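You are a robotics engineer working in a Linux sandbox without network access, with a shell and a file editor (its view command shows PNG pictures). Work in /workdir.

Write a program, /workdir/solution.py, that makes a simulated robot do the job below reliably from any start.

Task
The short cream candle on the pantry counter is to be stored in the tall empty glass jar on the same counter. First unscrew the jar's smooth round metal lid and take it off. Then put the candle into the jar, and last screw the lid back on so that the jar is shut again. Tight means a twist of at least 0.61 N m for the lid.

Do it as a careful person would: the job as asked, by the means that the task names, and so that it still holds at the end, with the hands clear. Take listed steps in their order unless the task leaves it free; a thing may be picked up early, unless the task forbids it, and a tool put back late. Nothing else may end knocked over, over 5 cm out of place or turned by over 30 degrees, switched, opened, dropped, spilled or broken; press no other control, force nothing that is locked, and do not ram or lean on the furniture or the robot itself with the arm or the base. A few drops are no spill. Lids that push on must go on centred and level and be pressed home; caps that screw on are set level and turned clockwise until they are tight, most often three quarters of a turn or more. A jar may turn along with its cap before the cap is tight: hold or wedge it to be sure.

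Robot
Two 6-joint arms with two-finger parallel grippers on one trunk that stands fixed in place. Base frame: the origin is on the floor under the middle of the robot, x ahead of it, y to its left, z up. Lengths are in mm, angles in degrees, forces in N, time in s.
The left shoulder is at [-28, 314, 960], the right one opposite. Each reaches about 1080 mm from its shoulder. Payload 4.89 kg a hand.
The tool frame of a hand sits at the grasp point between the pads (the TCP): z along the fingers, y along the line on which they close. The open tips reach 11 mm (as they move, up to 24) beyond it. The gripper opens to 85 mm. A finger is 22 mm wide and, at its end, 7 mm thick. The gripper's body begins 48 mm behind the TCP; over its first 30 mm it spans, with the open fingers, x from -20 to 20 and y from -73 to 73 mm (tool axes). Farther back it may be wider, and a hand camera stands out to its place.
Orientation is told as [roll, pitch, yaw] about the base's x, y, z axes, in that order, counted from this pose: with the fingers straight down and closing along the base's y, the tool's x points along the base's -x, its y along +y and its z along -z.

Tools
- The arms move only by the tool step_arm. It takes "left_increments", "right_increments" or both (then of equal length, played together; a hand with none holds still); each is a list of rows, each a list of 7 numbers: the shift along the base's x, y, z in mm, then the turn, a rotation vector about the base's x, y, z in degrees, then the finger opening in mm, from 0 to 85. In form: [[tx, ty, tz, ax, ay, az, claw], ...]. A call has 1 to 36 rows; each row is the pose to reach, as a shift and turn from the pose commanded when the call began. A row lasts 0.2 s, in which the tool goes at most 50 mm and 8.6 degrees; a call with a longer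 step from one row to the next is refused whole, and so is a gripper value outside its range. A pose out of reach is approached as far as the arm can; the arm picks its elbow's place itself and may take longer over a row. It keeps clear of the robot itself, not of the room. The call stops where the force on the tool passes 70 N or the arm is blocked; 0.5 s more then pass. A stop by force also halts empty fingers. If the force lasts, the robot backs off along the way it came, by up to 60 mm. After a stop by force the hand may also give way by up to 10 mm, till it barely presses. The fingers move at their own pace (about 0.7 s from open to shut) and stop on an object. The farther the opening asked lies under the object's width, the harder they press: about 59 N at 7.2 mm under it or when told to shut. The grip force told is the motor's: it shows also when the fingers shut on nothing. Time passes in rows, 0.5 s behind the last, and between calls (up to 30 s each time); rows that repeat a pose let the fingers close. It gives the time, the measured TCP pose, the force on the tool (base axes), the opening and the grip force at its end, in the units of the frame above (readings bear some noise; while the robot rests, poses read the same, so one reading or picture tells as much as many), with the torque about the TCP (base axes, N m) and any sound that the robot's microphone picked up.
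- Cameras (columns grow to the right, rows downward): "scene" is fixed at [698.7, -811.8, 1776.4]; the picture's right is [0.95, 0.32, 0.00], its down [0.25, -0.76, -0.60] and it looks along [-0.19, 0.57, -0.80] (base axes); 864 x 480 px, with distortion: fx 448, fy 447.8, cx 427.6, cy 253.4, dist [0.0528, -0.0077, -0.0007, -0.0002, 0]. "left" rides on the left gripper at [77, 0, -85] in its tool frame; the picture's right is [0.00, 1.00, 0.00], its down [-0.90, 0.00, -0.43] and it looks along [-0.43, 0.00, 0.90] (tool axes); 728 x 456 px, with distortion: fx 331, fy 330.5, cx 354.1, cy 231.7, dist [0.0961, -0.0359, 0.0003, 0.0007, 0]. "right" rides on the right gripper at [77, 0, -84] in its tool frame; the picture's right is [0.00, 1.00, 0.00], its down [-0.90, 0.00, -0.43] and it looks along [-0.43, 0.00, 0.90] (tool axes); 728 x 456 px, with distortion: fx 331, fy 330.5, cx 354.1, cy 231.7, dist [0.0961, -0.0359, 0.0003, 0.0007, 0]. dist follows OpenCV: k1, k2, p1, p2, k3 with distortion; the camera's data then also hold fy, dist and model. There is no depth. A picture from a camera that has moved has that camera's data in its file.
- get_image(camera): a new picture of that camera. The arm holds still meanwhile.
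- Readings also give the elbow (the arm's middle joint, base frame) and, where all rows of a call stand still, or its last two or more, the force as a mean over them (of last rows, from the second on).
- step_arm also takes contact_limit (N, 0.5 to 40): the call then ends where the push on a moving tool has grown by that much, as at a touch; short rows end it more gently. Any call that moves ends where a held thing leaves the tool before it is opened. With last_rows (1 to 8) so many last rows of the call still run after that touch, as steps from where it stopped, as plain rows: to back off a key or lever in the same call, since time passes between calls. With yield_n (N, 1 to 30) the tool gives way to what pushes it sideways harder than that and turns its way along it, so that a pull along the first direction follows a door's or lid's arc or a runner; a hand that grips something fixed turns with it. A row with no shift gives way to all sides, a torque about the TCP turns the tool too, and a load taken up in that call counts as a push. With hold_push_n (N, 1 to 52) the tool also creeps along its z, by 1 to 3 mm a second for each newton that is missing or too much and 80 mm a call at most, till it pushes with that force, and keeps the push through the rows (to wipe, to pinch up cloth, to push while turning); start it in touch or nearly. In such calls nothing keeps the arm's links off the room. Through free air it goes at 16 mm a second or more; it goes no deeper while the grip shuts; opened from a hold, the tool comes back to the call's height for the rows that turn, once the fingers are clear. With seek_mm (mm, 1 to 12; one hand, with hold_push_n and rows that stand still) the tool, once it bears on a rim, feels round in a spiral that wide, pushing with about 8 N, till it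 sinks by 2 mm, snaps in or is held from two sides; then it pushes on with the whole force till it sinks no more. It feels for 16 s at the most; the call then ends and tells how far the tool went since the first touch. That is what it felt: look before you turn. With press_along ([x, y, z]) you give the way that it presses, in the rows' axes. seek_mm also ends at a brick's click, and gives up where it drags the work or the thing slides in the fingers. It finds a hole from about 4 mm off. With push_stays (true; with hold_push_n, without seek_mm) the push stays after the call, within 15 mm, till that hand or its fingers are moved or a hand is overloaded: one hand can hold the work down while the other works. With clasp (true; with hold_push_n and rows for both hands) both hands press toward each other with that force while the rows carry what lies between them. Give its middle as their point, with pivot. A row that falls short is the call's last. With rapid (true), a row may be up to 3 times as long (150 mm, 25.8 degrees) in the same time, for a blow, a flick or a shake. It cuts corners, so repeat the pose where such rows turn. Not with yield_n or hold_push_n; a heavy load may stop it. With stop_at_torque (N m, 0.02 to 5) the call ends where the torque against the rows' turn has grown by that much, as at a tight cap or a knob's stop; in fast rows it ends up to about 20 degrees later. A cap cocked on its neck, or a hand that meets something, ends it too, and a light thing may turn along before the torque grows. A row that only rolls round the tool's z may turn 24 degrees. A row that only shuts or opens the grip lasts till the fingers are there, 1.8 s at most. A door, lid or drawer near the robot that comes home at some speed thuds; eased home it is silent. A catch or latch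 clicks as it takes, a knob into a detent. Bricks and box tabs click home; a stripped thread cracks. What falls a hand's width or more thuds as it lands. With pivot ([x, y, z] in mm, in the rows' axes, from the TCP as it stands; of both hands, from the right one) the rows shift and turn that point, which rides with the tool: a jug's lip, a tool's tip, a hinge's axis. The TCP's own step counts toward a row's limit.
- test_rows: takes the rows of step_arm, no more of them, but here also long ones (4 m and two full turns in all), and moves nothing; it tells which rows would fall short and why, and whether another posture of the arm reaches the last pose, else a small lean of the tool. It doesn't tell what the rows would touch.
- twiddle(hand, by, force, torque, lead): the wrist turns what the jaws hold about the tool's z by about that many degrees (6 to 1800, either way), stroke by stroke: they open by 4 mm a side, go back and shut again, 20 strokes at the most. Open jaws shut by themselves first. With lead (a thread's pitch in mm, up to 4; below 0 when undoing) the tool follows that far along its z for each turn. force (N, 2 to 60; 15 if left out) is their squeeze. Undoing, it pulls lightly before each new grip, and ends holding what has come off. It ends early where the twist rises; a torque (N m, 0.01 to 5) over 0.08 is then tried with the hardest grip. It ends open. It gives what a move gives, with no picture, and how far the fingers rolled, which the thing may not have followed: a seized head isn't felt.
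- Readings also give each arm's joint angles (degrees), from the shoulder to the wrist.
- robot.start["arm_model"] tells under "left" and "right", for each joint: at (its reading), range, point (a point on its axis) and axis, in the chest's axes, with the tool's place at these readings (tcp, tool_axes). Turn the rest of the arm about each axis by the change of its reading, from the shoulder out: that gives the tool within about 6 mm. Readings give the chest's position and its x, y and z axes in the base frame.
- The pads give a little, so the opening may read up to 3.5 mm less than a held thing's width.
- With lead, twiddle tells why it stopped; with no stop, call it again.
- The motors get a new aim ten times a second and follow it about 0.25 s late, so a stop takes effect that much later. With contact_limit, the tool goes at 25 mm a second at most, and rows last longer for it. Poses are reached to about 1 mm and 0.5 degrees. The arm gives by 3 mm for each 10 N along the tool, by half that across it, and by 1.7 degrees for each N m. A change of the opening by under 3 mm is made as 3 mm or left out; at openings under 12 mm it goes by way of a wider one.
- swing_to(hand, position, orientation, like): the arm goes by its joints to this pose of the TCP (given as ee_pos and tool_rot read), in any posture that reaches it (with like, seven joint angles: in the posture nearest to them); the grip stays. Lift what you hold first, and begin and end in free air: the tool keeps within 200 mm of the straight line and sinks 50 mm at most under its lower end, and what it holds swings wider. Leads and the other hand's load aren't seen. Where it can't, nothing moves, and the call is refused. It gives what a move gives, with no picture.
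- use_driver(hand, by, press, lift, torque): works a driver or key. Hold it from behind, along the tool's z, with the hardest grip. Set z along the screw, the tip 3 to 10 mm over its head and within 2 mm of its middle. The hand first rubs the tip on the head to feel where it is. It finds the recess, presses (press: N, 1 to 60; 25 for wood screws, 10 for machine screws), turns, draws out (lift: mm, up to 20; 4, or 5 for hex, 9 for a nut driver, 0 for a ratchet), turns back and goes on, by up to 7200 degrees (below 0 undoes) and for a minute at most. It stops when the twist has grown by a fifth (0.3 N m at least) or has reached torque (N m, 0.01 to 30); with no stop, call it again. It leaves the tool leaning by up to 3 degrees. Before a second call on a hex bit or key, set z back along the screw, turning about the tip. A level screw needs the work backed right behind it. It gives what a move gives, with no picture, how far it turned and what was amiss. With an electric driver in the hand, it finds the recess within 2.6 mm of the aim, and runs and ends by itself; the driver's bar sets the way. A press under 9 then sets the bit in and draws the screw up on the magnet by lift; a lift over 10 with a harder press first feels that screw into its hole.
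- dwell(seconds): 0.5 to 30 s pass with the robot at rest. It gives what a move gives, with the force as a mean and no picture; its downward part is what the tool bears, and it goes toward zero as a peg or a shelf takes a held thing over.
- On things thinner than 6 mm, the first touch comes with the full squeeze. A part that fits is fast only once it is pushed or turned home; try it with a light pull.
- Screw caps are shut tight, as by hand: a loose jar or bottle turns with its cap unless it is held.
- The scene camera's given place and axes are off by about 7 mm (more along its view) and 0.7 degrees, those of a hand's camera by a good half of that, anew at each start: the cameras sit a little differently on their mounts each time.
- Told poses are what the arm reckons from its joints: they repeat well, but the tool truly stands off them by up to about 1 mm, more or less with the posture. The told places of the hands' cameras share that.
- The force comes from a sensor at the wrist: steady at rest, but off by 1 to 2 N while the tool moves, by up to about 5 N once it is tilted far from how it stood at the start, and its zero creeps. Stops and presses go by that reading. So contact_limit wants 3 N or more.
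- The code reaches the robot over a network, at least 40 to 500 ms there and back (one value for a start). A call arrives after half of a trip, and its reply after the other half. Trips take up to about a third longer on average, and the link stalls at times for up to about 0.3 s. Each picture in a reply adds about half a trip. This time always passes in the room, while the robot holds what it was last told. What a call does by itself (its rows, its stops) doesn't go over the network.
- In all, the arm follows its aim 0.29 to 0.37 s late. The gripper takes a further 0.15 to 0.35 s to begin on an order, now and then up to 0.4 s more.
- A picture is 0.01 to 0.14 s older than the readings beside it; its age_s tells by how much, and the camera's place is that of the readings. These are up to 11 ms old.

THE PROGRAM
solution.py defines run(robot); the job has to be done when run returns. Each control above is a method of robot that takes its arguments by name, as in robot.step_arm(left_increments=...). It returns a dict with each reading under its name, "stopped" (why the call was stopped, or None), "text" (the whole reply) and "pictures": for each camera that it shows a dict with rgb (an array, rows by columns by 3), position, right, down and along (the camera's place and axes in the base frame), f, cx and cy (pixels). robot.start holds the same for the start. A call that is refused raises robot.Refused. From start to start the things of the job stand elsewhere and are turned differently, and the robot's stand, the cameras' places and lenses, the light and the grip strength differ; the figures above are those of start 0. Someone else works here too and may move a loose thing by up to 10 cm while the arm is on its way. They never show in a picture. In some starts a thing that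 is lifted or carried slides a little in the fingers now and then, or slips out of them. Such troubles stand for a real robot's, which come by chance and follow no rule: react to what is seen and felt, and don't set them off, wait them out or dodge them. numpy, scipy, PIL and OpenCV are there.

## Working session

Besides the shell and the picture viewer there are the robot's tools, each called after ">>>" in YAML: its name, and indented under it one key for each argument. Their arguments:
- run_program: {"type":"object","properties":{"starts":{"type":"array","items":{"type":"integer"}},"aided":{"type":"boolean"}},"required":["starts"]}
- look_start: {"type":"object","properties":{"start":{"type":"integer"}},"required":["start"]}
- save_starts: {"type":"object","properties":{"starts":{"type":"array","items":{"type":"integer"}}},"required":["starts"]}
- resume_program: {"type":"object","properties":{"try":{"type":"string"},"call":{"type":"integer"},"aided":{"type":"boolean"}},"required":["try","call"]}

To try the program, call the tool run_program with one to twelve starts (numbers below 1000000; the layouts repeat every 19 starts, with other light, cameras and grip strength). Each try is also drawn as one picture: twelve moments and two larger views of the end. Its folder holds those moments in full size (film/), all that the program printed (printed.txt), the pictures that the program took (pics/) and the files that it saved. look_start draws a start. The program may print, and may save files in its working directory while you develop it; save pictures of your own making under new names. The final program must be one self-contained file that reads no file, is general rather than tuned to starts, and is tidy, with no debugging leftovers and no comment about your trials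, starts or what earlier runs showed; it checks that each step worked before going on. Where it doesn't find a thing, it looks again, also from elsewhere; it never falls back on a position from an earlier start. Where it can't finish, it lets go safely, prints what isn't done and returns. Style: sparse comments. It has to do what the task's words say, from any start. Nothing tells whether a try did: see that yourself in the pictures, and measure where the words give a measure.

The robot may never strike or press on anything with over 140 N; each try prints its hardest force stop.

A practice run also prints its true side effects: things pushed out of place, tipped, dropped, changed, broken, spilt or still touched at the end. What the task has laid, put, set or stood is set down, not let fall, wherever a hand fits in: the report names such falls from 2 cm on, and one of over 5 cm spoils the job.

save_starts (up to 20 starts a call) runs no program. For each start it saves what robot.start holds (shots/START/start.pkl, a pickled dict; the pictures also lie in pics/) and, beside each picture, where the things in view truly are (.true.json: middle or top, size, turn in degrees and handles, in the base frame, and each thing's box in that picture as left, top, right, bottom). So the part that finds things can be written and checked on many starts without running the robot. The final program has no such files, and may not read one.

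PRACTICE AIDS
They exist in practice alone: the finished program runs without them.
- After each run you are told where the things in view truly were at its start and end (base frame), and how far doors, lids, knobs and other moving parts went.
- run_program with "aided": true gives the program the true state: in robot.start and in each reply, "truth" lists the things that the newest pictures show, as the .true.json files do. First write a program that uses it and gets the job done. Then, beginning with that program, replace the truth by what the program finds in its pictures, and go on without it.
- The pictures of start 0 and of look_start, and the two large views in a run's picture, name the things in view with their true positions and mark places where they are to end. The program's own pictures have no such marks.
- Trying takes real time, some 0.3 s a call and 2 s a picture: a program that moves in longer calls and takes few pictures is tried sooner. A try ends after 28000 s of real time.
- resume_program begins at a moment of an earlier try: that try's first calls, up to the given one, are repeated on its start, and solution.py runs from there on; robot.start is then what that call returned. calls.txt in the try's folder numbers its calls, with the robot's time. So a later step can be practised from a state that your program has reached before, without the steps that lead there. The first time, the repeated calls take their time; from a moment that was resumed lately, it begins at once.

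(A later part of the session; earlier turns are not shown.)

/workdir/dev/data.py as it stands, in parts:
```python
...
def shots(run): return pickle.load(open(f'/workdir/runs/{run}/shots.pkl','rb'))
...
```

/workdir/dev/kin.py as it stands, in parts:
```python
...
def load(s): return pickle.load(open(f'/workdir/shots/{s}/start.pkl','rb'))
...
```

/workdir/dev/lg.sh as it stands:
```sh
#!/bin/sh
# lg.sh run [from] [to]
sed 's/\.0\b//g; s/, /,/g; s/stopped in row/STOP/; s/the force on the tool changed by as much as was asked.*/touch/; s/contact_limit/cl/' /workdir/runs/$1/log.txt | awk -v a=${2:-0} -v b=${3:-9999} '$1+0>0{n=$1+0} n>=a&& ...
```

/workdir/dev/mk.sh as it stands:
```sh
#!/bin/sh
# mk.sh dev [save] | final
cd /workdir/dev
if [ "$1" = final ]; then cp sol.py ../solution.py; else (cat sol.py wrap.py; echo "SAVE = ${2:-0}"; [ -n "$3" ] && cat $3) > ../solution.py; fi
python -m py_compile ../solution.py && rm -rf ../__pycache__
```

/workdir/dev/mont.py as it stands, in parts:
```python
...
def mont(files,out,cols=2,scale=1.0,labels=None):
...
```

View /workdir/runs/018_start54/film.png

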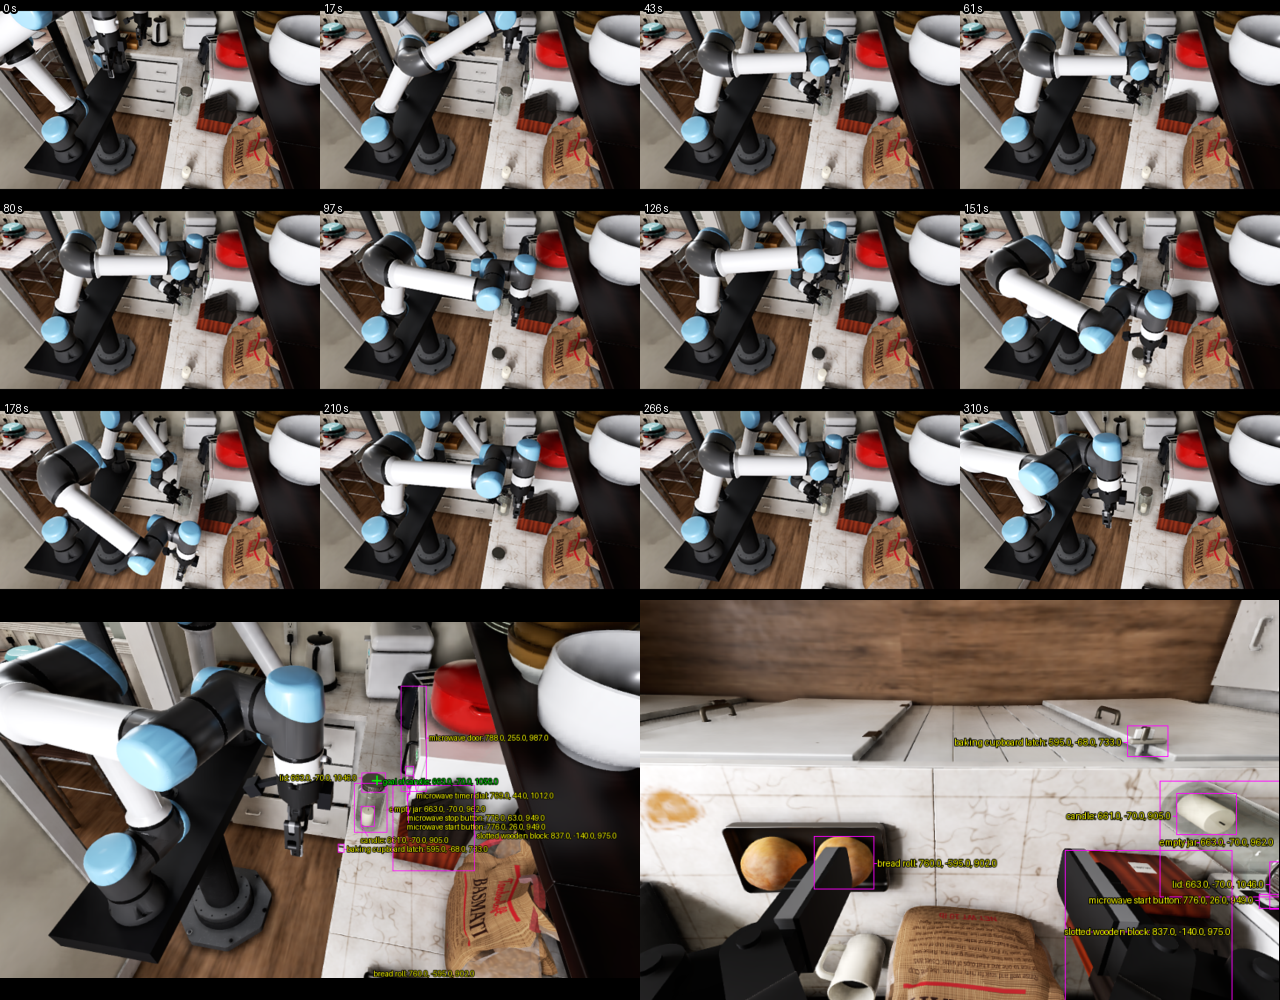

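```bash
cd /workdir/dev && grep -E "^(66|85) " ../runs/018_start54/log.txt; for r in ../runs/018_start*; do echo $r $(grep -c "seek_mm" $r/log.txt) $(grep "fit_mount" $r/log.txt); grep -h "heard" $r/log.txt | sed 's/^\([0-9]*\) \(.\) \([^ ]*\).*heard/\1 \3 heard/' | tr '\n' ';'; echo; done; ls ../runs/018_start54; ls ../runs/018_start54/film
```

```text
66 R store_candle  t120 [707.5, -473.0, 1084.5] [0.1, 0.3, -20.4] F [-0.2, 0.6, -0.3] Mz 0.02 w 33.8 0.0 stopped in row 7 (right hand): the held thing left the tool; the commanded pose is now the measured one ['heard: thud']
85 R store_candle  t151 [691.2, -487.8, 1084.8] [-0.1, 0.1, 0.1] F [-0.6, 0.4, -0.2] Mz -0.01 w 34.6 0.1 stopped in row 7 (right hand): the held thing left the tool; the commanded pose is now the measured one ['heard: thud']
../runs/018_start48 0 = fit_mount ([-2.1, 2.9, 3.7], '0.36')
74 store_candle heard: thud'];
../runs/018_start49 0 = fit_mount ([-4.3, -2.3, -0.6], '0.09')
76 store_candle heard: thud'];
../runs/018_start50 0 = fit_mount ([3.9, 3.2, -8.5], '0.11')
76 store_candle heard: thud'];
../runs/018_start51 0 = fit_mount ([-3.7, 1.3, 13.0], '0.14')
87 store_candle heard: thud'];
../runs/018_start52 0 = fit_mount ([-1.0, 3.7, -2.9], '0.11')
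76 store_candle heard: thud'];
../runs/018_start53 0 = fit_mount ([-1.8, 1.0, -3.9], '0.08')
76 store_candle heard: thud'];
../runs/018_start54 0 = fit_mount ([-2.4, 3.4, 0.5], '0.25')
50 park_lid>set_down heard: thud'];66 store_candle heard: thud'];85 store_candle heard: thud'];109 store_candle heard: thud'];
../runs/018_start55 0 = fit_mount ([-1.2, -0.3, 2.3], '0.20')
76 store_candle heard: thud'];
../runs/018_start56 0 = fit_mount ([1.0, 0.7, 2.3], '0.09')
75 store_candle heard: thud'];
calls.txt
film
film.png
log.txt
pics
printed.txt
shots.pkl
solution.py
00_0s.png
01_17s.png
02_43s.png
03_61s.png
04_80s.png
05_97s.png
06_126s.png
07_151s.png
08_178s.png
09_210s.png
10_266s.png
11_310s.png
```

```bash
cd /workdir/dev && sed -n '/^43 /,/^58 /p' ../runs/018_start54/log.txt | cut -c1-260; ./lg.sh 018_start51 40 90 150 | head -80
```

```text
43 R open_jar>unscrew {'contact_limit': 6} t84 [662.5, -70.6, 1073.7] [0.5, 0.1, 85.3] F [0.4, 0.6, -0.7] Mz -0.01 w 67.3 24.8  
     = parking_place (array([ 707.73538746, -290.59749418]), np.float64(0.0))
44 R open_jar>park_lid  t85 [662.3, -70.5, 1085.2] [0.0, 0.0, 85.3] F [0.1, 0.7, -0.4] Mz -0.01 w 67.3 24.1  
45 R open_jar>park_lid  t86 [662.6, -70.3, 1140.4] [0.0, 0.0, 85.3] F [0.5, -0.1, -0.7] Mz 0.01 w 67.3 24.5  
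46 R open_jar>park_lid  t89 [707.6, -291.2, 1139.5] [-0.2, 0.0, 0.0] F [0.7, 0.3, 0.1] Mz 0.02 w 67.3 23.8  
47 R open_jar>park_lid  t90 [707.6, -290.4, 1085.1] [0.3, 0.0, 0.1] F [0.3, 0.5, -0.7] Mz 0.02 w 67.3 24.9  
48 PIC 12 open_jar>park_lid j[663, -71, 962]/-91.0/0 l[707, -290, 1074]/163.0/2 c[708, -473, 901]/140.0/0
     = spot_candle []
49 R park_lid>set_down  t92 [707.5, -290.3, 1085.2] [-0.2, -0.1, 0.1] F [0.1, 0.1, -1.0] Mz 0.02 w 67.3 24.3  
50 R park_lid>set_down  t93 [708.0, -290.9, 991.2] [-0.2, 0.1, 0.1] F [0.2, 0.3, 0.6] Mz 0.02 w 63.8 0.0 stopped in row 6 (right hand): the held thing left the tool; the commanded pose is now the measured one ['heard: thud']
51 R open_jar  t95 [707.9, -290.9, 991.0] [-0.2, 0.1, 0.1] F [0.1, 0.1, 0.4] Mz 0.02 w 85.1 0.1  
52 R take>search  t97 [707.8, -291.1, 1085.1] [-0.2, 0.1, 0.1] F [-0.1, 0.4, -1.1] Mz 0.0 w 85.1 0.0  
53 R take>search  t98 [707.7, -291.3, 1140.6] [0.2, -0.1, 0.1] F [-0.5, 0.0, -0.5] Mz -0.01 w 85.1 0.0  
54 R take>search  t100 [703.0, -468.0, 1139.9] [0.2, -0.1, 0.1] F [0.3, 0.7, 0.4] Mz 0.01 w 85.1 0.1  
55 R take>search  t101 [703.2, -467.8, 1084.5] [-0.3, -0.1, 0.1] F [0.1, 0.2, 0.4] Mz 0.02 w 85.1 0.0  
56 PIC 13 take>search j[663, -71, 962]/-91.0/0 l[663, -374, 882]/149.0/0 c[708, -473, 901]/140.0/0
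     = spot_candle [(0.65, [708.0, -473.0])]
57 R take>line_up  t103 [708.0, -473.2, 1085.1] [0.2, 0.1, -20.0] F [-0.2, 0.5, 0.0] Mz 0.03 w 85.1 0.1  
58 PIC 14 take>line_up j[663, -71, 962]/-91.0/0 l[663, -374, 882]/149.0/0 c[708, -473, 901]/140.0/0
40 R open_jar>unscrew  t77 [658.9,92.8,1059.4] [0,0,-35.2] F [-0.2,0.1,2.5] Mz -0.06 w 67.2 69.8  
41 R open_jar>unscrew  t81 [659,92.8,1060.3] [0,0,85.3] F [-0.1,0.6,0.2] Mz 0.01 w 67.2 69.3  
42 R open_jar>unscrew  t83 [659,92.8,1060.3] [0,0,85.2] F [-0.1,0.7,-0.1] Mz 0.01 w 67.2 25.1  
43 R open_jar>unscrew {'cl': 6} t86 [658.8,93,1074] [0,0,85.2] F [0.3,0.1,-0.7] Mz -0.01 w 67.2 24.4  
     = parking_place (array([ 700.72022552,-357.21063879]),np.float64(45))
44 R open_jar>park_lid  t87 [659.2,92.9,1085.4] [0,0,85.2] F [0.8,0.3,-0.7] Mz 0.01 w 67.2 24.6  
45 R open_jar>park_lid  t89 [658.9,92.2,1140] [0,0,85.2] F [0.4,0.9,-0.8] Mz 0 w 67.2 24.3  
46 R open_jar>park_lid  t93 [701.2,-356.7,1139.9] [0.1,0.3,44.9] F [0,-0.2,0] Mz 0 w 67.2 24.7  
47 R open_jar>park_lid  t94 [700.1,-357.5,1085.1] [-0.3,0,44.9] F [0.5,0.2,0.5] Mz 0 w 67.2 24.6  
48 PIC 12 open_jar>park_lid j[659,93,962]/-61/0 l[700,-357,1074]/-120/0 c[727,-245,901]/-81/0
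     = spot_candle [(0.16,[632,-277])]
49 R park_lid>set_down  t96 [701.5,-356.8,1084.9] [0.4,-0.1,44.9] F [0.5,0.6,-0.2] Mz 0.01 w 67.2 25  
50 R park_lid>set_down  t98 [700.9,-356.7,963.5] [-0.5,0,44.9] F [0.1,0.2,-0.2] Mz -0.01 w 67.2 25  
51 R park_lid>set_down {'cl': 4} t102 [701,-356.8,905.3] [-0.5,0,44.9] F [-0.1,0,0.5] Mz 0.01 w 67.2 24.9  
52 R park_lid>set_down {'cl': 4} t104 [701.5,-356.6,893.5] [-0.2,0,45] F [0.3,0.2,0.4] Mz 0.01 w 67.2 24.9 STOP 11 (right hand): touch
53 R park_lid>set_down  t107 [701.5,-356.6,893.5] [-0.2,0,44.9] F [0.3,-0.3,0.6] Mz 0.01 w 85.2 0.1  
54 R park_lid>set_down  t108 [701.2,-356.8,933.3] [-0.2,0,44.9] F [-0.1,0.4,-1] Mz -0.02 w 85.2 0.1  
55 R take>search  t110 [701,-356.7,1085.4] [0.1,0.1,45] F [0.9,0,-0.4] Mz 0 w 85.2 0  
56 R take>search  t112 [700.6,-356.5,1139.8] [0.1,0.2,45] F [-0.1,0.3,-1.2] Mz 0.01 w 85.2 0  
57 R take>search  t114 [725.4,-234.4,1139.9] [-0.1,-0.2,0.2] F [-0.4,-0.3,-0.4] Mz 0.01 w 85.2 0  
58 R take>search  t115 [724.5,-233.9,1084.8] [-0.1,-0.2,-0.2] F [0,0.4,0.2] Mz -0.01 w 85.2 0.1  
59 PIC 13 take>search j[659,93,962]/-61/0 l[701,-356,882]/-120/0 c[727,-245,901]/-81/0
     = spot_candle [(0.66,[725,-246])]
60 R take>line_up  t117 [725.9,-246.1,1084.7] [-0.1,0,10.1] F [-0.1,0.6,-0.2] Mz 0 w 85.2 0.1  
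61 PIC 14 take>line_up j[659,93,962]/-61/0 l[701,-356,882]/-120/0 c[727,-245,901]/-81/0
     = spot_candle [(0.69,[725,-246]),(0.18,[633,-110])]
62 R take>line_up  t118 [724.7,-245.4,1084.8] [-0.1,0,10.1] F [0.2,0.6,-0.3] Mz 0.01 w 85.2 0.1  
63 R take>line_up  t119 [725.3,-246.9,1085] [0.6,0.3,10] F [0.1,0.5,-0.2] Mz 0.01 w 85.2 0.1  
64 R take>line_up {'cl': 8} t125 [725.4,-246.7,955.5] [0.6,0.3,10] F [0,0.6,0.5] Mz 0.01 w 85.2 0  
65 PIC 15 take>line_up j[659,93,962]/-61/0 l[701,-356,882]/-120/0 c[764,-318,901]/-82/0
     = spot_candle []
66 R take>search  t127 [725.1,-246.3,1085.6] [0,0,10] F [0.1,0.7,-0.8] Mz 0 w 85.2 0.1  
67 R take>search  t129 [725,-246.2,1084.1] [0,0,0.1] F [0.3,0.6,-0.5] Mz 0 w 85.2 0  
68 PIC 16 take>search j[659,93,962]/-61/0 l[701,-356,882]/-120/0 c[764,-318,901]/-82/0
     = spot_candle [(0.61,[762,-319]),(0.19,[846,-404])]
69 R take>line_up  t130 [724.8,-246,1139.8] [0,0,0.2] F [-0.7,-0.6,-0.8] Mz 0 w 85.2 0.2  
70 R take>line_up  t132 [745.5,-319.3,1140.1] [0,0,-0.3] F [-0.4,0.1,0] Mz 0 w 85.2 0  
71 R take>line_up  t133 [745.2,-319.2,1085.3] [0,-0.1,-0.3] F [-0.1,0.1,0] Mz 0.01 w 85.2 0  
72 R take>line_up  t134 [761.7,-319,1084.6] [0,-0.1,0.2] F [-0.9,-0.2,-0.2] Mz 0.01 w 85.2 0.1  
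73 PIC 17 take>line_up j[659,93,962]/-61/0 l[701,-356,882]/-120/0 c[764,-318,901]/-82/0
     = spot_candle [(0.77,[762,-319])]
74 R take>line_up  t136 [761.6,-319.1,1084.8] [0,-0.1,0.2] F [-0.8,-0.2,-0.2] Mz 0 w 85.2 0  
75 R take>line_up  t137 [762.6,-319.3,1084.6] [0,-0.1,0.2] F [-0.9,0.3,-0.4] Mz 0 w 85.2 0.1  
76 R take>line_up {'cl': 8} t143 [762.6,-319.1,955.1] [0,-0.1,0.2] F [0.3,1,0.4] Mz 0 w 85.2 0.1  
77 PIC 18 take>line_up j[659,93,962]/-61/0 l[701,-356,882]/-120/0 c[764,-318,901]/-82/0
     = spot_candle [(0.7,[764,-319])]
78 R store_candle>take  t144 [764,-318.3,955.5] [0,-0.1,0.2] F [0.2,0.4,-0.1] Mz 0 w 85.2 0  
79 R store_candle>take {'cl': 5} t147 [763.9,-318.2,931] [0,-0.1,0.2] F [-0.5,0.5,-0.6] Mz 0 w 85.2 0.1  
80 R store_candle>take  t149 [764.3,-318.8,931.4] [0,0.1,0] F [-0.4,-0.2,-0.3] Mz -0.01 w 37.7 27.1  
81 R store_candle  t151 [763.9,-318.9,1084.3] [0,0.1,0] F [0.1,-0.3,-1.3] Mz 0 w 37.7 27.2  
82 R store_candle  t152 [745.1,-318.5,1085.1] [0,0.1,0] F [0.7,0.5,-0.6] Mz 0.01 w 37.7 27.2  
83 R store_candle  t154 [745.4,-318.6,1139.7] [0,0.1,0] F [-0.2,0.4,-1.4] Mz 0 w 37.7 27.2  
84 R store_candle  t158 [658.4,92.3,1140.2] [0,0.1,0] F [0.8,-0.5,-1] Mz 0 w 37.7 28  
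85 R store_candle  t159 [659.4,92.8,1140.2] [-0.1,-0.4,0] F [0.2,0.1,-1.1] Mz 0.01 w 37.7 27  
86 R store_candle {'cl': 4} t164 [659.8,93,1073.8] [-0.1,-0.4,0] F [0,0.2,-1.3] Mz 0.01 w 37.7 27.4  
87 R store_candle  t166 [659.8,93,1073.8] [-0.1,-0.4,0] F [-0.3,0.2,-0.3] Mz 0 w 52.3 0  ['heard: thud']
88 R store_candle  t168 [660.1,93,1109.9] [0,0.1,0] F [0.9,-0.1,-0.9] Mz -0.01 w 52.3 0  
89 R store_candle  t170 [660,93,1109.9] [0,0.1,0] F [1,-0.1,-1] Mz 0 w 85.2 0.1  
90 R store_candle>candle_in_jar  t171 [660,93.3,1139.4] [0,0.1,0] F [0.3,0.4,-0.8] Mz -0.01 w 85.2 0.2  
```

```bash
cd /workdir/dev && cp sol.py sol_v2.py && cat > x3.py <<'E'
ON_LID = 58.0
ON_CANDLE = 0.0
E
./mk.sh dev 1 x3.py
```

```text
(no output)
```

>>> run_program:
  starts: [54,45,57,58,59,60,61,62,63,64,65,66]
  aided: true

```text
start 54: the program ran to its end; ended at 243 s after 136 calls; force stops 0; side effects: none; picture: runs/019_start54/film.png
truly, at the start (base frame, mm): empty jar middle [662.0, -71.0, 962.0], turned -92.0 degrees; candle middle [708.0, -473.0, 901.0], turned 140.0 degrees; lid middle [662.0, -71.0, 1045.0], turned -92.0 degrees
truly, at the end (base frame, mm): empty jar middle [663.0, -71.0, 962.0], turned -91.0 degrees; candle middle [668.0, -63.0, 905.0], turned 129.0 degrees; microwave timer dial middle [769.0, 44.0, 1012.0], turned to 0.0 degrees (shut 0.0, open 180.0); baking cupboard latch middle [595.0, -68.0, 733.0], turned to -0.0 degrees (shut 0.0, open 90.0); microwave stop button middle [776.0, 63.0, 949.0], slid to -0.0 (shut 0.0, open 3.0); microwave start button middle [776.0, 26.0, 949.0], slid to -0.0 (shut 0.0, open 3.0); lid middle [624.0, -459.0, 882.0], turned 174.0 degrees; microwave door middle [788.0, 255.0, 987.0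], turned to 0.0 degrees (shut 0.0, open 95.0); bread roll middle [760.0, -595.0, 902.0]; slotted wooden block middle [837.0, -140.0, 975.0], turned -94.0 degrees
truly, parts that move: microwave door turns from 0 (shut) to 95 (open) degrees: 0 at the start, 0 to 0 on the way, 0 at the end; microwave timer dial turns from 0 (shut) to 180 (open) degrees: 0 at the start, 0 to 0 on the way, 0 at the end; microwave stop button slides from 0 (shut) to 3 (open) mm: -0 at the start, -0 to -0 on the way, -0 at the end; microwave start button slides from 0 (shut) to 3 (open) mm: -0 at the start, -0 to -0 on the way, -0 at the end; baking cupboard latch turns from 0 (shut) to 90 (open) degrees: -0 at the start, -0 to -0 on the way, -0 at the end
Stopped, as the right hand didn't get to [ 690.  130. 1170.]: out of reach. Not done: screwing the lid on.

start 45: the program ran to its end; ended at 298 s after 154 calls; force stops 0; side effects: none; picture: runs/019_start45/film.png
truly, at the start (base frame, mm): empty jar middle [695.0, -251.0, 962.0], turned -154.0 degrees; candle middle [810.0, -265.0, 901.0], turned -175.0 degrees; lid middle [695.0, -251.0, 1045.0], turned -154.0 degrees
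truly, at the end (base frame, mm): empty jar middle [695.0, -251.0, 962.0], turned -153.0 degrees; candle middle [765.0, -240.0, 901.0], turned -176.0 degrees; baking cupboard latch middle [595.0, -18.0, 733.0], turned to -0.0 degrees (shut 0.0, open 90.0); slotted wooden block middle [837.0, -90.0, 975.0], turned -94.0 degrees; microwave start button middle [777.0, 76.0, 949.0], slid to -0.0 (shut 0.0, open 3.0); microwave timer dial middle [769.0, 94.0, 1012.0], turned to 0.0 degrees (shut 0.0, open 180.0); lid middle [733.0, -372.0, 882.0], turned 146.0 degrees; microwave stop button middle [777.0, 113.0, 949.0], slid to -0.0 (shut 0.0, open 3.0); bread roll middle [760.0, -545.0, 902.0]; roll pan middle [760.0, -600.0, 885.0], turned -90.0 degrees; bread roll middle [760.0, -655.0, 902.0]
truly, parts that move: microwave door turns from 0 (shut) to 95 (open) degrees: 0 at the start, 0 to 0 on the way, 0 at the end; microwave timer dial turns from 0 (shut) to 180 (open) degrees: 0 at the start, 0 to 0 on the way, 0 at the end; microwave stop button slides from 0 (shut) to 3 (open) mm: -0 at the start, -0 to -0 on the way, -0 at the end; microwave start button slides from 0 (shut) to 3 (open) mm: -0 at the start, -0 to -0 on the way, -0 at the end; baking cupboard latch turns from 0 (shut) to 90 (open) degrees: -0 at the start, -0 to -0 on the way, -0 at the end
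Stopped, as the candle couldn't be picked up. Not done: putting the candle in, screwing the lid on.

start 57: the program ran to its end; ended at 311 s after 136 calls; force stops 0; side effects: none; picture: runs/019_start57/film.png
truly, at the start (base frame, mm): empty jar middle [659.0, -181.0, 962.0], turned 99.0 degrees; candle middle [632.0, -586.0, 901.0], turned 121.0 degrees; lid middle [659.0, -181.0, 1045.0], turned 99.0 degrees
truly, at the end (base frame, mm): empty jar middle [660.0, -181.0, 962.0], turned 99.0 degrees; candle middle [666.0, -177.0, 905.0], turned 119.0 degrees; lid middle [660.0, -181.0, 1046.0], turned 177.0 degrees; baking cupboard latch middle [595.0, -18.0, 733.0], turned to -0.0 degrees (shut 0.0, open 90.0); microwave start button middle [777.0, 76.0, 949.0], slid to -0.0 (shut 0.0, open 3.0); microwave timer dial middle [769.0, 94.0, 1012.0], turned to 0.0 degrees (shut 0.0, open 180.0); microwave stop button middle [777.0, 113.0, 949.0], slid to -0.0 (shut 0.0, open 3.0); slotted wooden block middle [837.0, -90.0, 975.0], turned -94.0 degrees; bread roll middle [760.0, -545.0, 902.0]; roll pan middle [760.0, -600.0, 885.0], turned -90.0 degrees; bread roll middle [760.0, -655.0, 902.0]
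truly, parts that move: microwave door turns from 0 (shut) to 95 (open) degrees: 0 at the start, 0 to 0 on the way, 0 at the end; microwave timer dial turns from 0 (shut) to 180 (open) degrees: 0 at the start, 0 to 0 on the way, 0 at the end; microwave stop button slides from 0 (shut) to 3 (open) mm: -0 at the start, -0 to -0 on the way, -0 at the end; microwave start button slides from 0 (shut) to 3 (open) mm: -0 at the start, -0 to -0 on the way, -0 at the end; baking cupboard latch turns from 0 (shut) to 90 (open) degrees: -0 at the start, -0 to -0 on the way, -0 at the end
The lid was turned by 266 degrees to a twist of 1.03 N m.
The candle is in the jar and the lid is tight.

start 58: the program ran to its end; ended at 293 s after 150 calls; force stops 0; side effects: none; picture: runs/019_start58/film.png
truly, at the start (base frame, mm): empty jar middle [700.0, -172.0, 962.0], turned 168.0 degrees; candle middle [843.0, -287.0, 901.0], turned 154.0 degrees
truly, at the end (base frame, mm): empty jar middle [700.0, -172.0, 962.0], turned 168.0 degrees; candle middle [701.0, -172.0, 905.0], turned 166.0 degrees; lid middle [700.0, -172.0, 1046.0], turned -113.0 degrees; baking cupboard latch middle [645.0, -18.0, 733.0], turned to -0.0 degrees (shut 0.0, open 90.0); microwave start button middle [827.0, 76.0, 949.0], slid to -0.0 (shut 0.0, open 3.0); microwave timer dial middle [819.0, 94.0, 1012.0], turned to 0.0 degrees (shut 0.0, open 180.0); microwave stop button middle [827.0, 113.0, 949.0], slid to -0.0 (shut 0.0, open 3.0); slotted wooden block middle [887.0, -90.0, 975.0], turned -94.0 degrees; bread roll middle [810.0, -545.0, 902.0]
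truly, parts that move: microwave timer dial turns from 0 (shut) to 180 (open) degrees: 0 at the start, 0 to 0 on the way, 0 at the end; microwave stop button slides from 0 (shut) to 3 (open) mm: -0 at the start, -0 to -0 on the way, -0 at the end; microwave door turns from 0 (shut) to 95 (open) degrees: 0 at the start, 0 to 0 on the way, 0 at the end; microwave start button slides from 0 (shut) to 3 (open) mm: -0 at the start, -0 to -0 on the way, -0 at the end; baking cupboard latch turns from 0 (shut) to 90 (open) degrees: -0 at the start, -0 to -0 on the way, -0 at the end
The lid was turned by 264 degrees to a twist of 0.99 N m.
The candle is in the jar and the lid is tight.

start 59: the program ran to its end; ended at 290 s after 140 calls; force stops 0; side effects: none; picture: runs/019_start59/film.png
truly, at the start (base frame, mm): empty jar middle [653.0, -256.0, 962.0], turned -88.0 degrees; candle middle [651.0, -404.0, 901.0], turned -113.0 degrees; lid middle [653.0, -256.0, 1045.0], turned -88.0 degrees
truly, at the end (base frame, mm): empty jar middle [653.0, -255.0, 962.0], turned -88.0 degrees; candle middle [654.0, -255.0, 905.0], turned -120.0 degrees; lid middle [653.0, -255.0, 1046.0], turned -83.0 degrees; baking cupboard latch middle [595.0, -18.0, 733.0], turned to -0.0 degrees (shut 0.0, open 90.0); microwave start button middle [777.0, 76.0, 949.0], slid to -0.0 (shut 0.0, open 3.0); microwave timer dial middle [769.0, 94.0, 1012.0], turned to 0.0 degrees (shut 0.0, open 180.0); slotted wooden block middle [837.0, -90.0, 975.0], turned -94.0 degrees; microwave stop button middle [777.0, 113.0, 949.0], slid to -0.0 (shut 0.0, open 3.0); bread roll middle [760.0, -545.0, 902.0]; roll pan middle [760.0, -600.0, 885.0], turned -90.0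 degrees; bread roll middle [760.0, -655.0, 902.0]
truly, parts that move: microwave door turns from 0 (shut) to 95 (open) degrees: 0 at the start, 0 to 0 on the way, 0 at the end; microwave timer dial turns from 0 (shut) to 180 (open) degrees: 0 at the start, 0 to 0 on the way, 0 at the end; microwave stop button slides from 0 (shut) to 3 (open) mm: -0 at the start, -0 to -0 on the way, -0 at the end; microwave start button slides from 0 (shut) to 3 (open) mm: -0 at the start, -0 to -0 on the way, -0 at the end; baking cupboard latch turns from 0 (shut) to 90 (open) degrees: -0 at the start, -0 to -0 on the way, -0 at the end
The lid was turned by 278 degrees to a twist of 0.95 N m.
The candle is in the jar and the lid is tight.

start 60: the program ran to its end; ended at 265 s after 139 calls; force stops 0; side effects: none; picture: runs/019_start60/film.png
truly, at the start (base frame, mm): empty jar middle [695.0, -237.0, 962.0], turned -21.0 degrees; candle middle [629.0, -412.0, 901.0], turned -107.0 degrees
truly, at the end (base frame, mm): empty jar middle [695.0, -236.0, 962.0], turned -20.0 degrees; candle middle [696.0, -236.0, 905.0], turned -105.0 degrees; lid middle [695.0, -236.0, 1046.0], turned 58.0 degrees; baking cupboard latch middle [595.0, -18.0, 733.0], turned to -0.0 degrees (shut 0.0, open 90.0); microwave start button middle [776.0, 76.0, 949.0], slid to -0.0 (shut 0.0, open 3.0); microwave timer dial middle [769.0, 94.0, 1012.0], turned to 0.0 degrees (shut 0.0, open 180.0); slotted wooden block middle [837.0, -90.0, 975.0], turned -94.0 degrees; microwave stop button middle [776.0, 113.0, 949.0], slid to -0.0 (shut 0.0, open 3.0); bread roll middle [760.0, -545.0, 902.0]; roll pan middle [760.0, -600.0, 885.0], turned -90.0 degrees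; bread roll middle [760.0, -655.0, 902.0]
truly, parts that move: microwave door turns from 0 (shut) to 95 (open) degrees: 0 at the start, 0 to 0 on the way, 0 at the end; microwave timer dial turns from 0 (shut) to 180 (open) degrees: 0 at the start, 0 to 0 on the way, 0 at the end; microwave stop button slides from 0 (shut) to 3 (open) mm: -0 at the start, -0 to -0 on the way, -0 at the end; microwave start button slides from 0 (shut) to 3 (open) mm: -0 at the start, -0 to -0 on the way, -0 at the end; baking cupboard latch turns from 0 (shut) to 90 (open) degrees: -0 at the start, -0 to -0 on the way, -0 at the end
The lid was turned by 264 degrees to a twist of 0.95 N m.
The candle is in the jar and the lid is tight.

start 61: the program ran to its end; ended at 295 s after 147 calls; force stops 0; side effects: none; picture: runs/019_start61/film.png
truly, at the start (base frame, mm): empty jar middle [657.0, 7.0, 962.0], turned -114.0 degrees; candle middle [679.0, -225.0, 901.0], turned 92.0 degrees; lid middle [657.0, 7.0, 1045.0], turned -114.0 degrees
truly, at the end (base frame, mm): empty jar middle [655.0, 8.0, 962.0], turned -111.0 degrees; candle middle [656.0, 8.0, 905.0], turned 94.0 degrees; lid middle [655.0, 8.0, 1046.0], turned -38.0 degrees; microwave timer dial middle [769.0, 94.0, 1012.0], turned to 0.0 degrees (shut 0.0, open 180.0); microwave stop button middle [777.0, 113.0, 949.0], slid to -0.0 (shut 0.0, open 3.0); microwave start button middle [777.0, 76.0, 949.0], slid to -0.0 (shut 0.0, open 3.0); baking cupboard latch middle [595.0, -18.0, 733.0], turned to -0.0 degrees (shut 0.0, open 90.0); microwave door middle [788.0, 305.0, 987.0], turned to 0.0 degrees (shut 0.0, open 95.0); bread roll middle [760.0, -545.0, 902.0]; roll pan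 middle [760.0, -600.0, 885.0], turned -90.0 degrees; slotted wooden block middle [837.0, -90.0, 975.0], turned -94.0 degrees; bread roll middle [760.0, -655.0, 902.0]
truly, parts that move: microwave door turns from 0 (shut) to 95 (open) degrees: 0 at the start, 0 to 0 on the way, 0 at the end; microwave timer dial turns from 0 (shut) to 180 (open) degrees: 0 at the start, 0 to 0 on the way, 0 at the end; microwave stop button slides from 0 (shut) to 3 (open) mm: -0 at the start, -0 to -0 on the way, -0 at the end; microwave start button slides from 0 (shut) to 3 (open) mm: -0 at the start, -0 to -0 on the way, -0 at the end; baking cupboard latch turns from 0 (shut) to 90 (open) degrees: -0 at the start, -0 to -0 on the way, -0 at the end
The lid was turned by 266 degrees to a twist of 1.03 N m.
The candle is in the jar and the lid is tight.

start 62: the program ran to its end; ended at 251 s after 135 calls; force stops 0; side effects: none; picture: runs/019_start62/film.png
truly, at the start (base frame, mm): empty jar middle [673.0, -76.0, 962.0], turned 98.0 degrees; candle middle [654.0, -388.0, 901.0], turned 98.0 degrees; lid middle [673.0, -76.0, 1045.0], turned 98.0 degrees
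truly, at the end (base frame, mm): empty jar middle [674.0, -76.0, 962.0], turned 100.0 degrees; candle middle [675.0, -82.0, 905.0], turned 99.0 degrees; lid middle [674.0, -76.0, 1046.0], turned -152.0 degrees; baking cupboard latch middle [595.0, -18.0, 733.0], turned to -0.0 degrees (shut 0.0, open 90.0); microwave timer dial middle [769.0, 94.0, 1012.0], turned to 0.0 degrees (shut 0.0, open 180.0); microwave start button middle [776.0, 76.0, 949.0], slid to -0.0 (shut 0.0, open 3.0); microwave stop button middle [776.0, 113.0, 949.0], slid to -0.0 (shut 0.0, open 3.0); slotted wooden block middle [837.0, -90.0, 975.0], turned -94.0 degrees; bread roll middle [760.0, -545.0, 902.0]; microwave door middle [788.0, 305.0, 987.0], turned to 0.0 degrees (shut 0.0, open 95.0); roll pan middle [760.0, -600.0, 885.0], turned -90.0 degrees; bread roll middle [760.0, -655.0, 902.0]
truly, parts that move: microwave door turns from 0 (shut) to 95 (open) degrees: 0 at the start, 0 to 0 on the way, 0 at the end; microwave timer dial turns from 0 (shut) to 180 (open) degrees: 0 at the start, 0 to 0 on the way, 0 at the end; microwave stop button slides from 0 (shut) to 3 (open) mm: -0 at the start, -0 to -0 on the way, -0 at the end; microwave start button slides from 0 (shut) to 3 (open) mm: -0 at the start, -0 to -0 on the way, -0 at the end; baking cupboard latch turns from 0 (shut) to 90 (open) degrees: -0 at the start, -0 to -0 on the way, -0 at the end
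The lid was turned by 263 degrees to a twist of 0.99 N m.
The candle is in the jar and the lid is tight.

start 63: the program ran to its end; ended at 250 s after 134 calls; force stops 0; side effects: none; picture: runs/019_start63/film.png
truly, at the start (base frame, mm): empty jar middle [671.0, 93.0, 962.0], turned 79.0 degrees; candle middle [733.0, -417.0, 901.0], turned -26.0 degrees; lid middle [671.0, 93.0, 1045.0], turned 79.0 degrees; microwave timer dial middle [769.0, 94.0, 1012.0], turned to 0.0 degrees (shut 0.0, open 180.0); microwave stop button middle [776.0, 113.0, 949.0], slid to -0.0 (shut 0.0, open 3.0); microwave door middle [788.0, 305.0, 987.0], turned to 0.0 degrees (shut 0.0, open 95.0)
truly, at the end (base frame, mm): empty jar middle [672.0, 92.0, 962.0], turned 78.0 degrees; candle middle [673.0, 92.0, 905.0], turned -35.0 degrees; lid middle [672.0, 92.0, 1046.0], turned 158.0 degrees; microwave stop button middle [776.0, 113.0, 949.0], slid to -0.0 (shut 0.0, open 3.0); microwave timer dial middle [769.0, 94.0, 1012.0], turned to 0.0 degrees (shut 0.0, open 180.0); microwave door middle [788.0, 305.0, 987.0], turned to 0.0 degrees (shut 0.0, open 95.0); microwave start button middle [776.0, 76.0, 949.0], slid to -0.0 (shut 0.0, open 3.0); baking cupboard latch middle [595.0, -18.0, 733.0], turned to -0.0 degrees (shut 0.0, open 90.0); bread roll middle [760.0, -545.0, 902.0]; roll pan middle [760.0, -600.0, 885.0], turned -90.0 degrees; toaster browning dial middle [747.0, 564.0, 913.0], turned to 100.0 degrees (shut 0.0, open 250.0); bread roll middle [760.0, -655.0, 902.0]
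truly, parts that move: microwave timer dial turns from 0 (shut) to 180 (open) degrees: 0 at the start, 0 to 0 on the way, 0 at the end; microwave stop button slides from 0 (shut) to 3 (open) mm: -0 at the start, -0 to -0 on the way, -0 at the end; microwave door turns from 0 (shut) to 95 (open) degrees: 0 at the start, 0 to 0 on the way, 0 at the end; microwave start button slides from 0 (shut) to 3 (open) mm: -0 at the start, -0 to -0 on the way, -0 at the end; baking cupboard latch turns from 0 (shut) to 90 (open) degrees: -0 at the start, -0 to -0 on the way, -0 at the end; toaster browning dial turns from 0 (shut) to 250 (open) degrees: 100 at the start, 100 to 100 on the way, 100 at the end
The lid was turned by 263 degrees to a twist of 0.91 N m.
The candle is in the jar and the lid is tight.

start 64: the program ran to its end; ended at 294 s after 139 calls; force stops 0; side effects: none; picture: runs/019_start64/film.png
truly, at the start (base frame, mm): empty jar middle [695.0, -251.0, 962.0], turned -154.0 degrees; candle middle [810.0, -265.0, 901.0], turned -175.0 degrees; microwave timer dial middle [769.0, 94.0, 1012.0], turned to 0.0 degrees (shut 0.0, open 180.0)
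truly, at the end (base frame, mm): empty jar middle [696.0, -250.0, 962.0], turned -153.0 degrees; candle middle [690.0, -243.0, 905.0], turned 180.0 degrees; lid middle [696.0, -250.0, 1046.0], turned -64.0 degrees; baking cupboard latch middle [595.0, -18.0, 733.0], turned to -0.0 degrees (shut 0.0, open 90.0); microwave start button middle [776.0, 76.0, 949.0], slid to -0.0 (shut 0.0, open 3.0); slotted wooden block middle [837.0, -90.0, 975.0], turned -94.0 degrees; microwave timer dial middle [769.0, 94.0, 1012.0], turned to 0.0 degrees (shut 0.0, open 180.0); microwave stop button middle [776.0, 113.0, 949.0], slid to -0.0 (shut 0.0, open 3.0); bread roll middle [760.0, -545.0, 902.0]; roll pan middle [760.0, -600.0, 885.0], turned -90.0 degrees; bread roll middle [760.0, -655.0, 902.0]
truly, parts that move: microwave timer dial turns from 0 (shut) to 180 (open) degrees: 0 at the start, 0 to 0 on the way, 0 at the end; microwave door turns from 0 (shut) to 95 (open) degrees: 0 at the start, 0 to 0 on the way, 0 at the end; microwave stop button slides from 0 (shut) to 3 (open) mm: -0 at the start, -0 to -0 on the way, -0 at the end; microwave start button slides from 0 (shut) to 3 (open) mm: -0 at the start, -0 to -0 on the way, -0 at the end; baking cupboard latch turns from 0 (shut) to 90 (open) degrees: -0 at the start, -0 to -0 on the way, -0 at the end
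The lid was turned by 263 degrees to a twist of 0.96 N m.
The candle is in the jar and the lid is tight.

start 65: the program ran to its end; ended at 272 s after 140 calls; force stops 0; side effects: none; picture: runs/019_start65/film.png
truly, at the start (base frame, mm): empty jar middle [713.0, -228.0, 962.0], turned 50.0 degrees; candle middle [690.0, -553.0, 901.0], turned -106.0 degrees
truly, at the end (base frame, mm): empty jar middle [713.0, -228.0, 962.0], turned 50.0 degrees; candle middle [715.0, -228.0, 905.0], turned -101.0 degrees; lid middle [713.0, -228.0, 1046.0], turned 132.0 degrees; baking cupboard latch middle [645.0, -18.0, 733.0], turned to -0.0 degrees (shut 0.0, open 90.0); microwave start button middle [827.0, 76.0, 949.0], slid to -0.0 (shut 0.0, open 3.0); microwave timer dial middle [819.0, 94.0, 1012.0], turned to 0.0 degrees (shut 0.0, open 180.0); slotted wooden block middle [887.0, -90.0, 975.0], turned -94.0 degrees; microwave stop button middle [827.0, 113.0, 949.0], slid to -0.0 (shut 0.0, open 3.0); bread roll middle [810.0, -545.0, 902.0]
truly, parts that move: microwave timer dial turns from 0 (shut) to 180 (open) degrees: 0 at the start, 0 to 0 on the way, 0 at the end; microwave stop button slides from 0 (shut) to 3 (open) mm: -0 at the start, -0 to -0 on the way, -0 at the end; microwave door turns from 0 (shut) to 95 (open) degrees: 0 at the start, 0 to 0 on the way, 0 at the end; microwave start button slides from 0 (shut) to 3 (open) mm: -0 at the start, -0 to -0 on the way, -0 at the end; baking cupboard latch turns from 0 (shut) to 90 (open) degrees: -0 at the start, -0 to -0 on the way, -0 at the end
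The lid was turned by 264 degrees to a twist of 0.95 N m.
The candle is in the jar and the lid is tight.

start 66: the program ran to its end; ended at 275 s after 135 calls; force stops 0; side effects: none; picture: runs/019_start66/film.png
truly, at the start (base frame, mm): empty jar middle [658.0, -55.0, 962.0], turned -50.0 degrees; candle middle [656.0, -483.0, 901.0], turned 61.0 degrees; lid middle [658.0, -55.0, 1045.0], turned -50.0 degrees
truly, at the end (base frame, mm): empty jar middle [658.0, -55.0, 962.0], turned -50.0 degrees; candle middle [657.0, -58.0, 905.0], turned 65.0 degrees; lid middle [658.0, -55.0, 1046.0], turned 30.0 degrees; baking cupboard latch middle [595.0, -18.0, 733.0], turned to -0.0 degrees (shut 0.0, open 90.0); microwave timer dial middle [769.0, 94.0, 1012.0], turned to 0.0 degrees (shut 0.0, open 180.0); microwave start button middle [777.0, 76.0, 949.0], slid to -0.0 (shut 0.0, open 3.0); microwave stop button middle [777.0, 113.0, 949.0], slid to -0.0 (shut 0.0, open 3.0); microwave door middle [788.0, 305.0, 987.0], turned to 0.0 degrees (shut 0.0, open 95.0); bread roll middle [760.0, -545.0, 902.0]; slotted wooden block middle [837.0, -90.0, 975.0], turned -94.0 degrees; roll pan middle [760.0, -600.0, 885.0], turned -90.0 degrees; bread roll middle [760.0, -655.0, 902.0]
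truly, parts that move: microwave door turns from 0 (shut) to 95 (open) degrees: 0 at the start, 0 to 0 on the way, 0 at the end; microwave timer dial turns from 0 (shut) to 180 (open) degrees: 0 at the start, 0 to 0 on the way, 0 at the end; microwave stop button slides from 0 (shut) to 3 (open) mm: -0 at the start, -0 to -0 on the way, -0 at the end; microwave start button slides from 0 (shut) to 3 (open) mm: -0 at the start, -0 to -0 on the way, -0 at the end; baking cupboard latch turns from 0 (shut) to 90 (open) degrees: -0 at the start, -0 to -0 on the way, -0 at the end
The lid was turned by 263 degrees to a twist of 0.97 N m.
The candle is in the jar and the lid is tight.
```

```bash
cd /workdir/dev; ./lg.sh 019_start54 46 140 190 | grep -E "PIC|=|STOP|heard|reach" | cut -c1-190; echo; ./lg.sh 019_start45 44 160 190 | grep -E "PIC|=|STOP|heard" | cut -c1-190
```

```text
48 PIC 12 open_jar>park_lid j[663,-71,962]/-92/0 l[708,-291,1074]/163/0 c[708,-473,901]/140/0
     = spot_candle []
52 R park_lid>set_down {'cl': 4} t101 [708.1,-290.6,893.2] [-0.3,0,-0.1] F [-0.3,0.5,0.5] Mz 0.01 w 67.3 55 STOP 12 (right hand): touch
59 PIC 13 take>search j[663,-71,962]/-92/0 l[708,-291,882]/163/0 c[708,-473,901]/140/0
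     = spot_candle [(0.66,[708,-473])]
61 PIC 14 take>line_up j[663,-71,962]/-92/0 l[708,-291,882]/163/0 c[708,-473,901]/140/0
     = spot_candle [(0.7,[709,-472])]
65 PIC 15 take>line_up j[663,-71,962]/-92/0 l[708,-291,882]/163/0 c[708,-473,901]/140/0
     = spot_candle [(0.66,[708,-473])]
74 R store_candle  t144 [664.1,-71.1,1073.8] [-0.2,0.1,-19.6] F [-0.2,-0.2,0.3] Mz 0.05 w 52.4 0.1  ['heard: thud']
80 PIC 16 store_candle>candle_in_jar j[663,-71,962]/-92/0 l[708,-291,882]/163/0 c[669,-62,905]/129/0
     = spot_candle [(0.7,[669,-63])]
84 PIC 17 take>search j[663,-71,962]/-92/0 l[708,-291,882]/163/0 c[669,-62,905]/129/0
     = spot_lid ([708.5,-289.8,888.7],'lean 1.2 score 79')
86 PIC 18 take>line_up j[663,-71,962]/-92/0 l[708,-291,882]/163/0 c[669,-62,905]/129/0
     = spot_lid ([708.4,-289.8,888.4],'lean 1 score 78')
90 PIC 19 take>line_up j[663,-71,962]/-92/0 l[708,-291,882]/163/0 c[669,-62,905]/129/0
     = spot_lid ([708.4,-290.6,888.8],'lean 0.6 score 83')
94 R shut_jar>seat_lid  t177 [708.4,-290.3,1084.3] [-0.1,0.1,0] F [0,-0.5,-0.9] Mz 0 w 55.9 0.2 STOP 8 (right hand): the held thing left the tool; the commanded pose is now the measured one 
99 PIC 20 shut_jar>check_neck j[663,-71,962]/-92/0 l[624,-459,882]/174/180 c[669,-63,905]/129/0
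     = spot_lid None
101 PIC 21 shut_jar>check_neck j[663,-71,962]/-92/0 l[624,-459,882]/174/180 c[669,-63,905]/129/0
     = spot_lid None
105 PIC 22 take>search j[663,-71,962]/-92/0 l[624,-459,882]/174/180 c[669,-63,905]/129/0
     = spot_lid None
109 PIC 23 search>survey j[663,-71,962]/-92/0 l[624,-459,882]/174/180 c[669,-63,905]/129/0
     = spot_lid ([626.1,-456.8,884.6],'lean 4.7 score 54')
112 PIC 24 take>line_up j[663,-71,962]/-92/0 l[624,-459,882]/174/180 c[669,-63,905]/129/0
     = spot_lid None
114 PIC 25 take>search j[663,-71,962]/-92/0 l[624,-459,882]/174/180 c[669,-63,905]/129/0
     = spot_lid None
118 PIC 26 search>survey j[663,-71,962]/-92/0 l[624,-459,882]/174/180 c[669,-63,905]/129/0
     = spot_lid None
121 PIC 27 search>survey j[663,-71,962]/-92/0 l[624,-459,882]/174/180 c[669,-63,905]/129/0
     = spot_lid None
124 PIC 28 search>survey j[663,-71,962]/-92/0 l[624,-459,882]/174/180 c[669,-63,905]/129/0
     = spot_lid None
127 PIC 29 search>views_round_jar j[663,-71,962]/-92/0 l[624,-459,882]/174/180 c[668,-63,905]/129/0
     = spot_lid None
129 PIC 30 search>views_round_jar j[663,-71,962]/-91/0 l[624,-459,882]/174/180 c[668,-63,905]/129/0
     = spot_lid None

48 PIC 12 open_jar>park_lid j[695,-252,962]/-154/0 l[732,-372,1075]/146/0 c[810,-265,901]/-175/0
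     = spot_candle []
52 R park_lid>set_down {'cl': 4} t113 [733.3,-371.8,893.1] [-0.1,0,45] F [-0.5,0.5,-0.1] Mz 0.01 w 66 62.5 STOP 12 (right hand): touch
60 PIC 13 take>search j[695,-252,962]/-154/0 l[733,-372,882]/146/0 c[810,-265,901]/-175/0
     = spot_candle [(0.63,[809,-267])]
62 PIC 14 take>line_up j[695,-252,962]/-154/0 l[733,-372,882]/146/0 c[810,-265,901]/-175/0
     = spot_candle [(0.7,[808,-268]),(0.2,[728,-184])]
66 PIC 15 take>line_up j[695,-252,962]/-154/0 l[733,-372,882]/146/0 c[765,-240,901]/-176/0
     = spot_candle [(0.62,[765,-242])]
73 PIC 16 take>search j[695,-252,962]/-154/0 l[733,-372,882]/146/0 c[765,-240,901]/-176/0
     = spot_candle []
78 PIC 17 search>survey j[695,-252,962]/-154/0 l[733,-372,882]/146/0 c[765,-240,901]/-176/0
     = spot_candle [(0.54,[763,-244])]
82 PIC 18 take>line_up j[695,-252,962]/-154/0 l[733,-372,882]/146/0 c[765,-240,901]/-176/0
     = spot_candle [(0.68,[765,-242])]
85 R take>line_up {'cl': 8} t173 [765.4,-241.8,997] [0.4,0.2,45.3] F [-0.2,0.6,0.7] Mz -0.02 w 84.8 0.1 STOP 21 (right hand): touch
88 PIC 19 take>search j[695,-252,962]/-154/0 l[733,-372,882]/146/0 c[765,-240,901]/-176/0
     = spot_candle []
93 PIC 20 search>survey j[695,-252,962]/-154/0 l[733,-372,882]/146/0 c[765,-240,901]/-176/0
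     = spot_candle [(0.55,[763,-244])]
97 PIC 21 take>line_up j[695,-252,962]/-154/0 l[733,-372,882]/146/0 c[765,-240,901]/-176/0
     = spot_candle [(0.71,[765,-242])]
100 R take>line_up {'cl': 8} t200 [765.3,-241.9,997] [0,-0.3,45] F [-0.3,0,2.2] Mz 0.02 w 85.1 0.8 STOP 21 (right hand): touch
103 PIC 22 take>search j[695,-252,962]/-154/0 l[733,-372,882]/146/0 c[765,-240,901]/-176/0
     = spot_candle []
108 PIC 23 search>survey j[695,-251,962]/-154/0 l[733,-372,882]/146/0 c[765,-240,901]/-176/0
     = spot_candle [(0.57,[764,-245])]
112 PIC 24 take>line_up j[695,-251,962]/-154/0 l[733,-372,882]/146/0 c[765,-240,901]/-176/0
     = spot_candle [(0.69,[765,-242])]
115 R take>line_up {'cl': 8} t227 [765.2,-242.3,996.9] [0.2,0,45.1] F [-0.6,0.3,2] Mz -0.03 w 85.1 1 STOP 21 (right hand): touch
118 PIC 25 take>search j[695,-251,962]/-154/0 l[733,-372,882]/146/0 c[765,-240,901]/-176/0
     = spot_candle []
123 PIC 26 search>survey j[695,-251,962]/-154/0 l[733,-372,882]/146/0 c[765,-240,901]/-176/0
     = spot_candle [(0.53,[764,-244])]
127 PIC 27 take>line_up j[695,-251,962]/-154/0 l[733,-372,882]/146/0 c[765,-240,901]/-176/0
     = spot_candle [(0.68,[765,-242])]
130 R take>line_up {'cl': 8} t254 [765.3,-241.1,997.2] [0.1,-0.1,44.8] F [0,0.9,2.3] Mz -0.02 w 85.1 1.1 STOP 20 (right hand): touch
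133 PIC 28 take>search j[695,-251,962]/-154/0 l[733,-372,882]/146/0 c[765,-240,901]/-176/0
     = spot_candle []
138 PIC 29 search>survey j[695,-251,962]/-154/0 l[733,-372,882]/146/0 c[765,-240,901]/-176/0
     = spot_candle [(0.54,[763,-244]),(0.16,[793,-390])]
142 PIC 30 take>line_up j[695,-251,962]/-154/0 l[733,-372,882]/146/0 c[765,-240,901]/-176/0
     = spot_candle [(0.69,[765,-242])]
145 R take>line_up {'cl': 8} t280 [765.3,-242,996.9] [0.4,-0.3,45.4] F [0.6,0,1.6] Mz 0.01 w 84.8 0.1 STOP 21 (right hand): touch
```

```bash
cd /workdir/dev && cat bench.py | head -30; cat mont.py; python - <<'E'
import pickle,numpy as np
from mont import mont
s=pickle.load(open('../runs/019_start54/shots.pkl','rb'))
mont([s[i]['pic']['rgb'] for i in (19,22,23,24)],'/tmp/m.png',2,1.0,['19','22','23','24'])
st=pickle.load(open('../shots/0/start.pkl','rb'))
for j in st['arm_model']['right']['joints']: print(j)
print(s[24]['truth']['lid'], s[24]['truth']['candle'])
E
```

```text
import glob,pickle,numpy as np,os
def allshots(pat=('011_*','012_*')):
    out=[]
    for p in pat:
        for d in sorted(glob.glob('/workdir/runs/'+p)):
            if not os.path.exists(d+'/shots.pkl'): continue
            for s in pickle.load(open(d+'/shots.pkl','rb')):
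                s['run']=os.path.basename(d);out.append(s)
    return out
import cv2,numpy as np,sys
def mont(files,out,cols=2,scale=1.0,labels=None):
    ims=[]
    for i,f in enumerate(files):
        im=cv2.imread(f) if isinstance(f,str) else f.copy()
        if scale!=1: im=cv2.resize(im,None,fx=scale,fy=scale,interpolation=cv2.INTER_AREA if scale<1 else cv2.INTER_CUBIC)
        if labels: cv2.putText(im,str(labels[i]),(5,20),0,0.7,(0,255,255),2)
        ims.append(im)
    h=max(i.shape[0] for i in ims);w=max(i.shape[1] for i in ims)
    rows=(len(ims)+cols-1)//cols
    M=np.zeros((rows*h,cols*w,3),np.uint8)
    for k,im in enumerate(ims):
        M[k//cols*h:k//cols*h+im.shape[0],k%cols*w:k%cols*w+im.shape[1]]=im
    cv2.imwrite(out,M)Traceback (most recent call last):
  File "<stdin>", line 6, in <module>
KeyError: 'joints'
```

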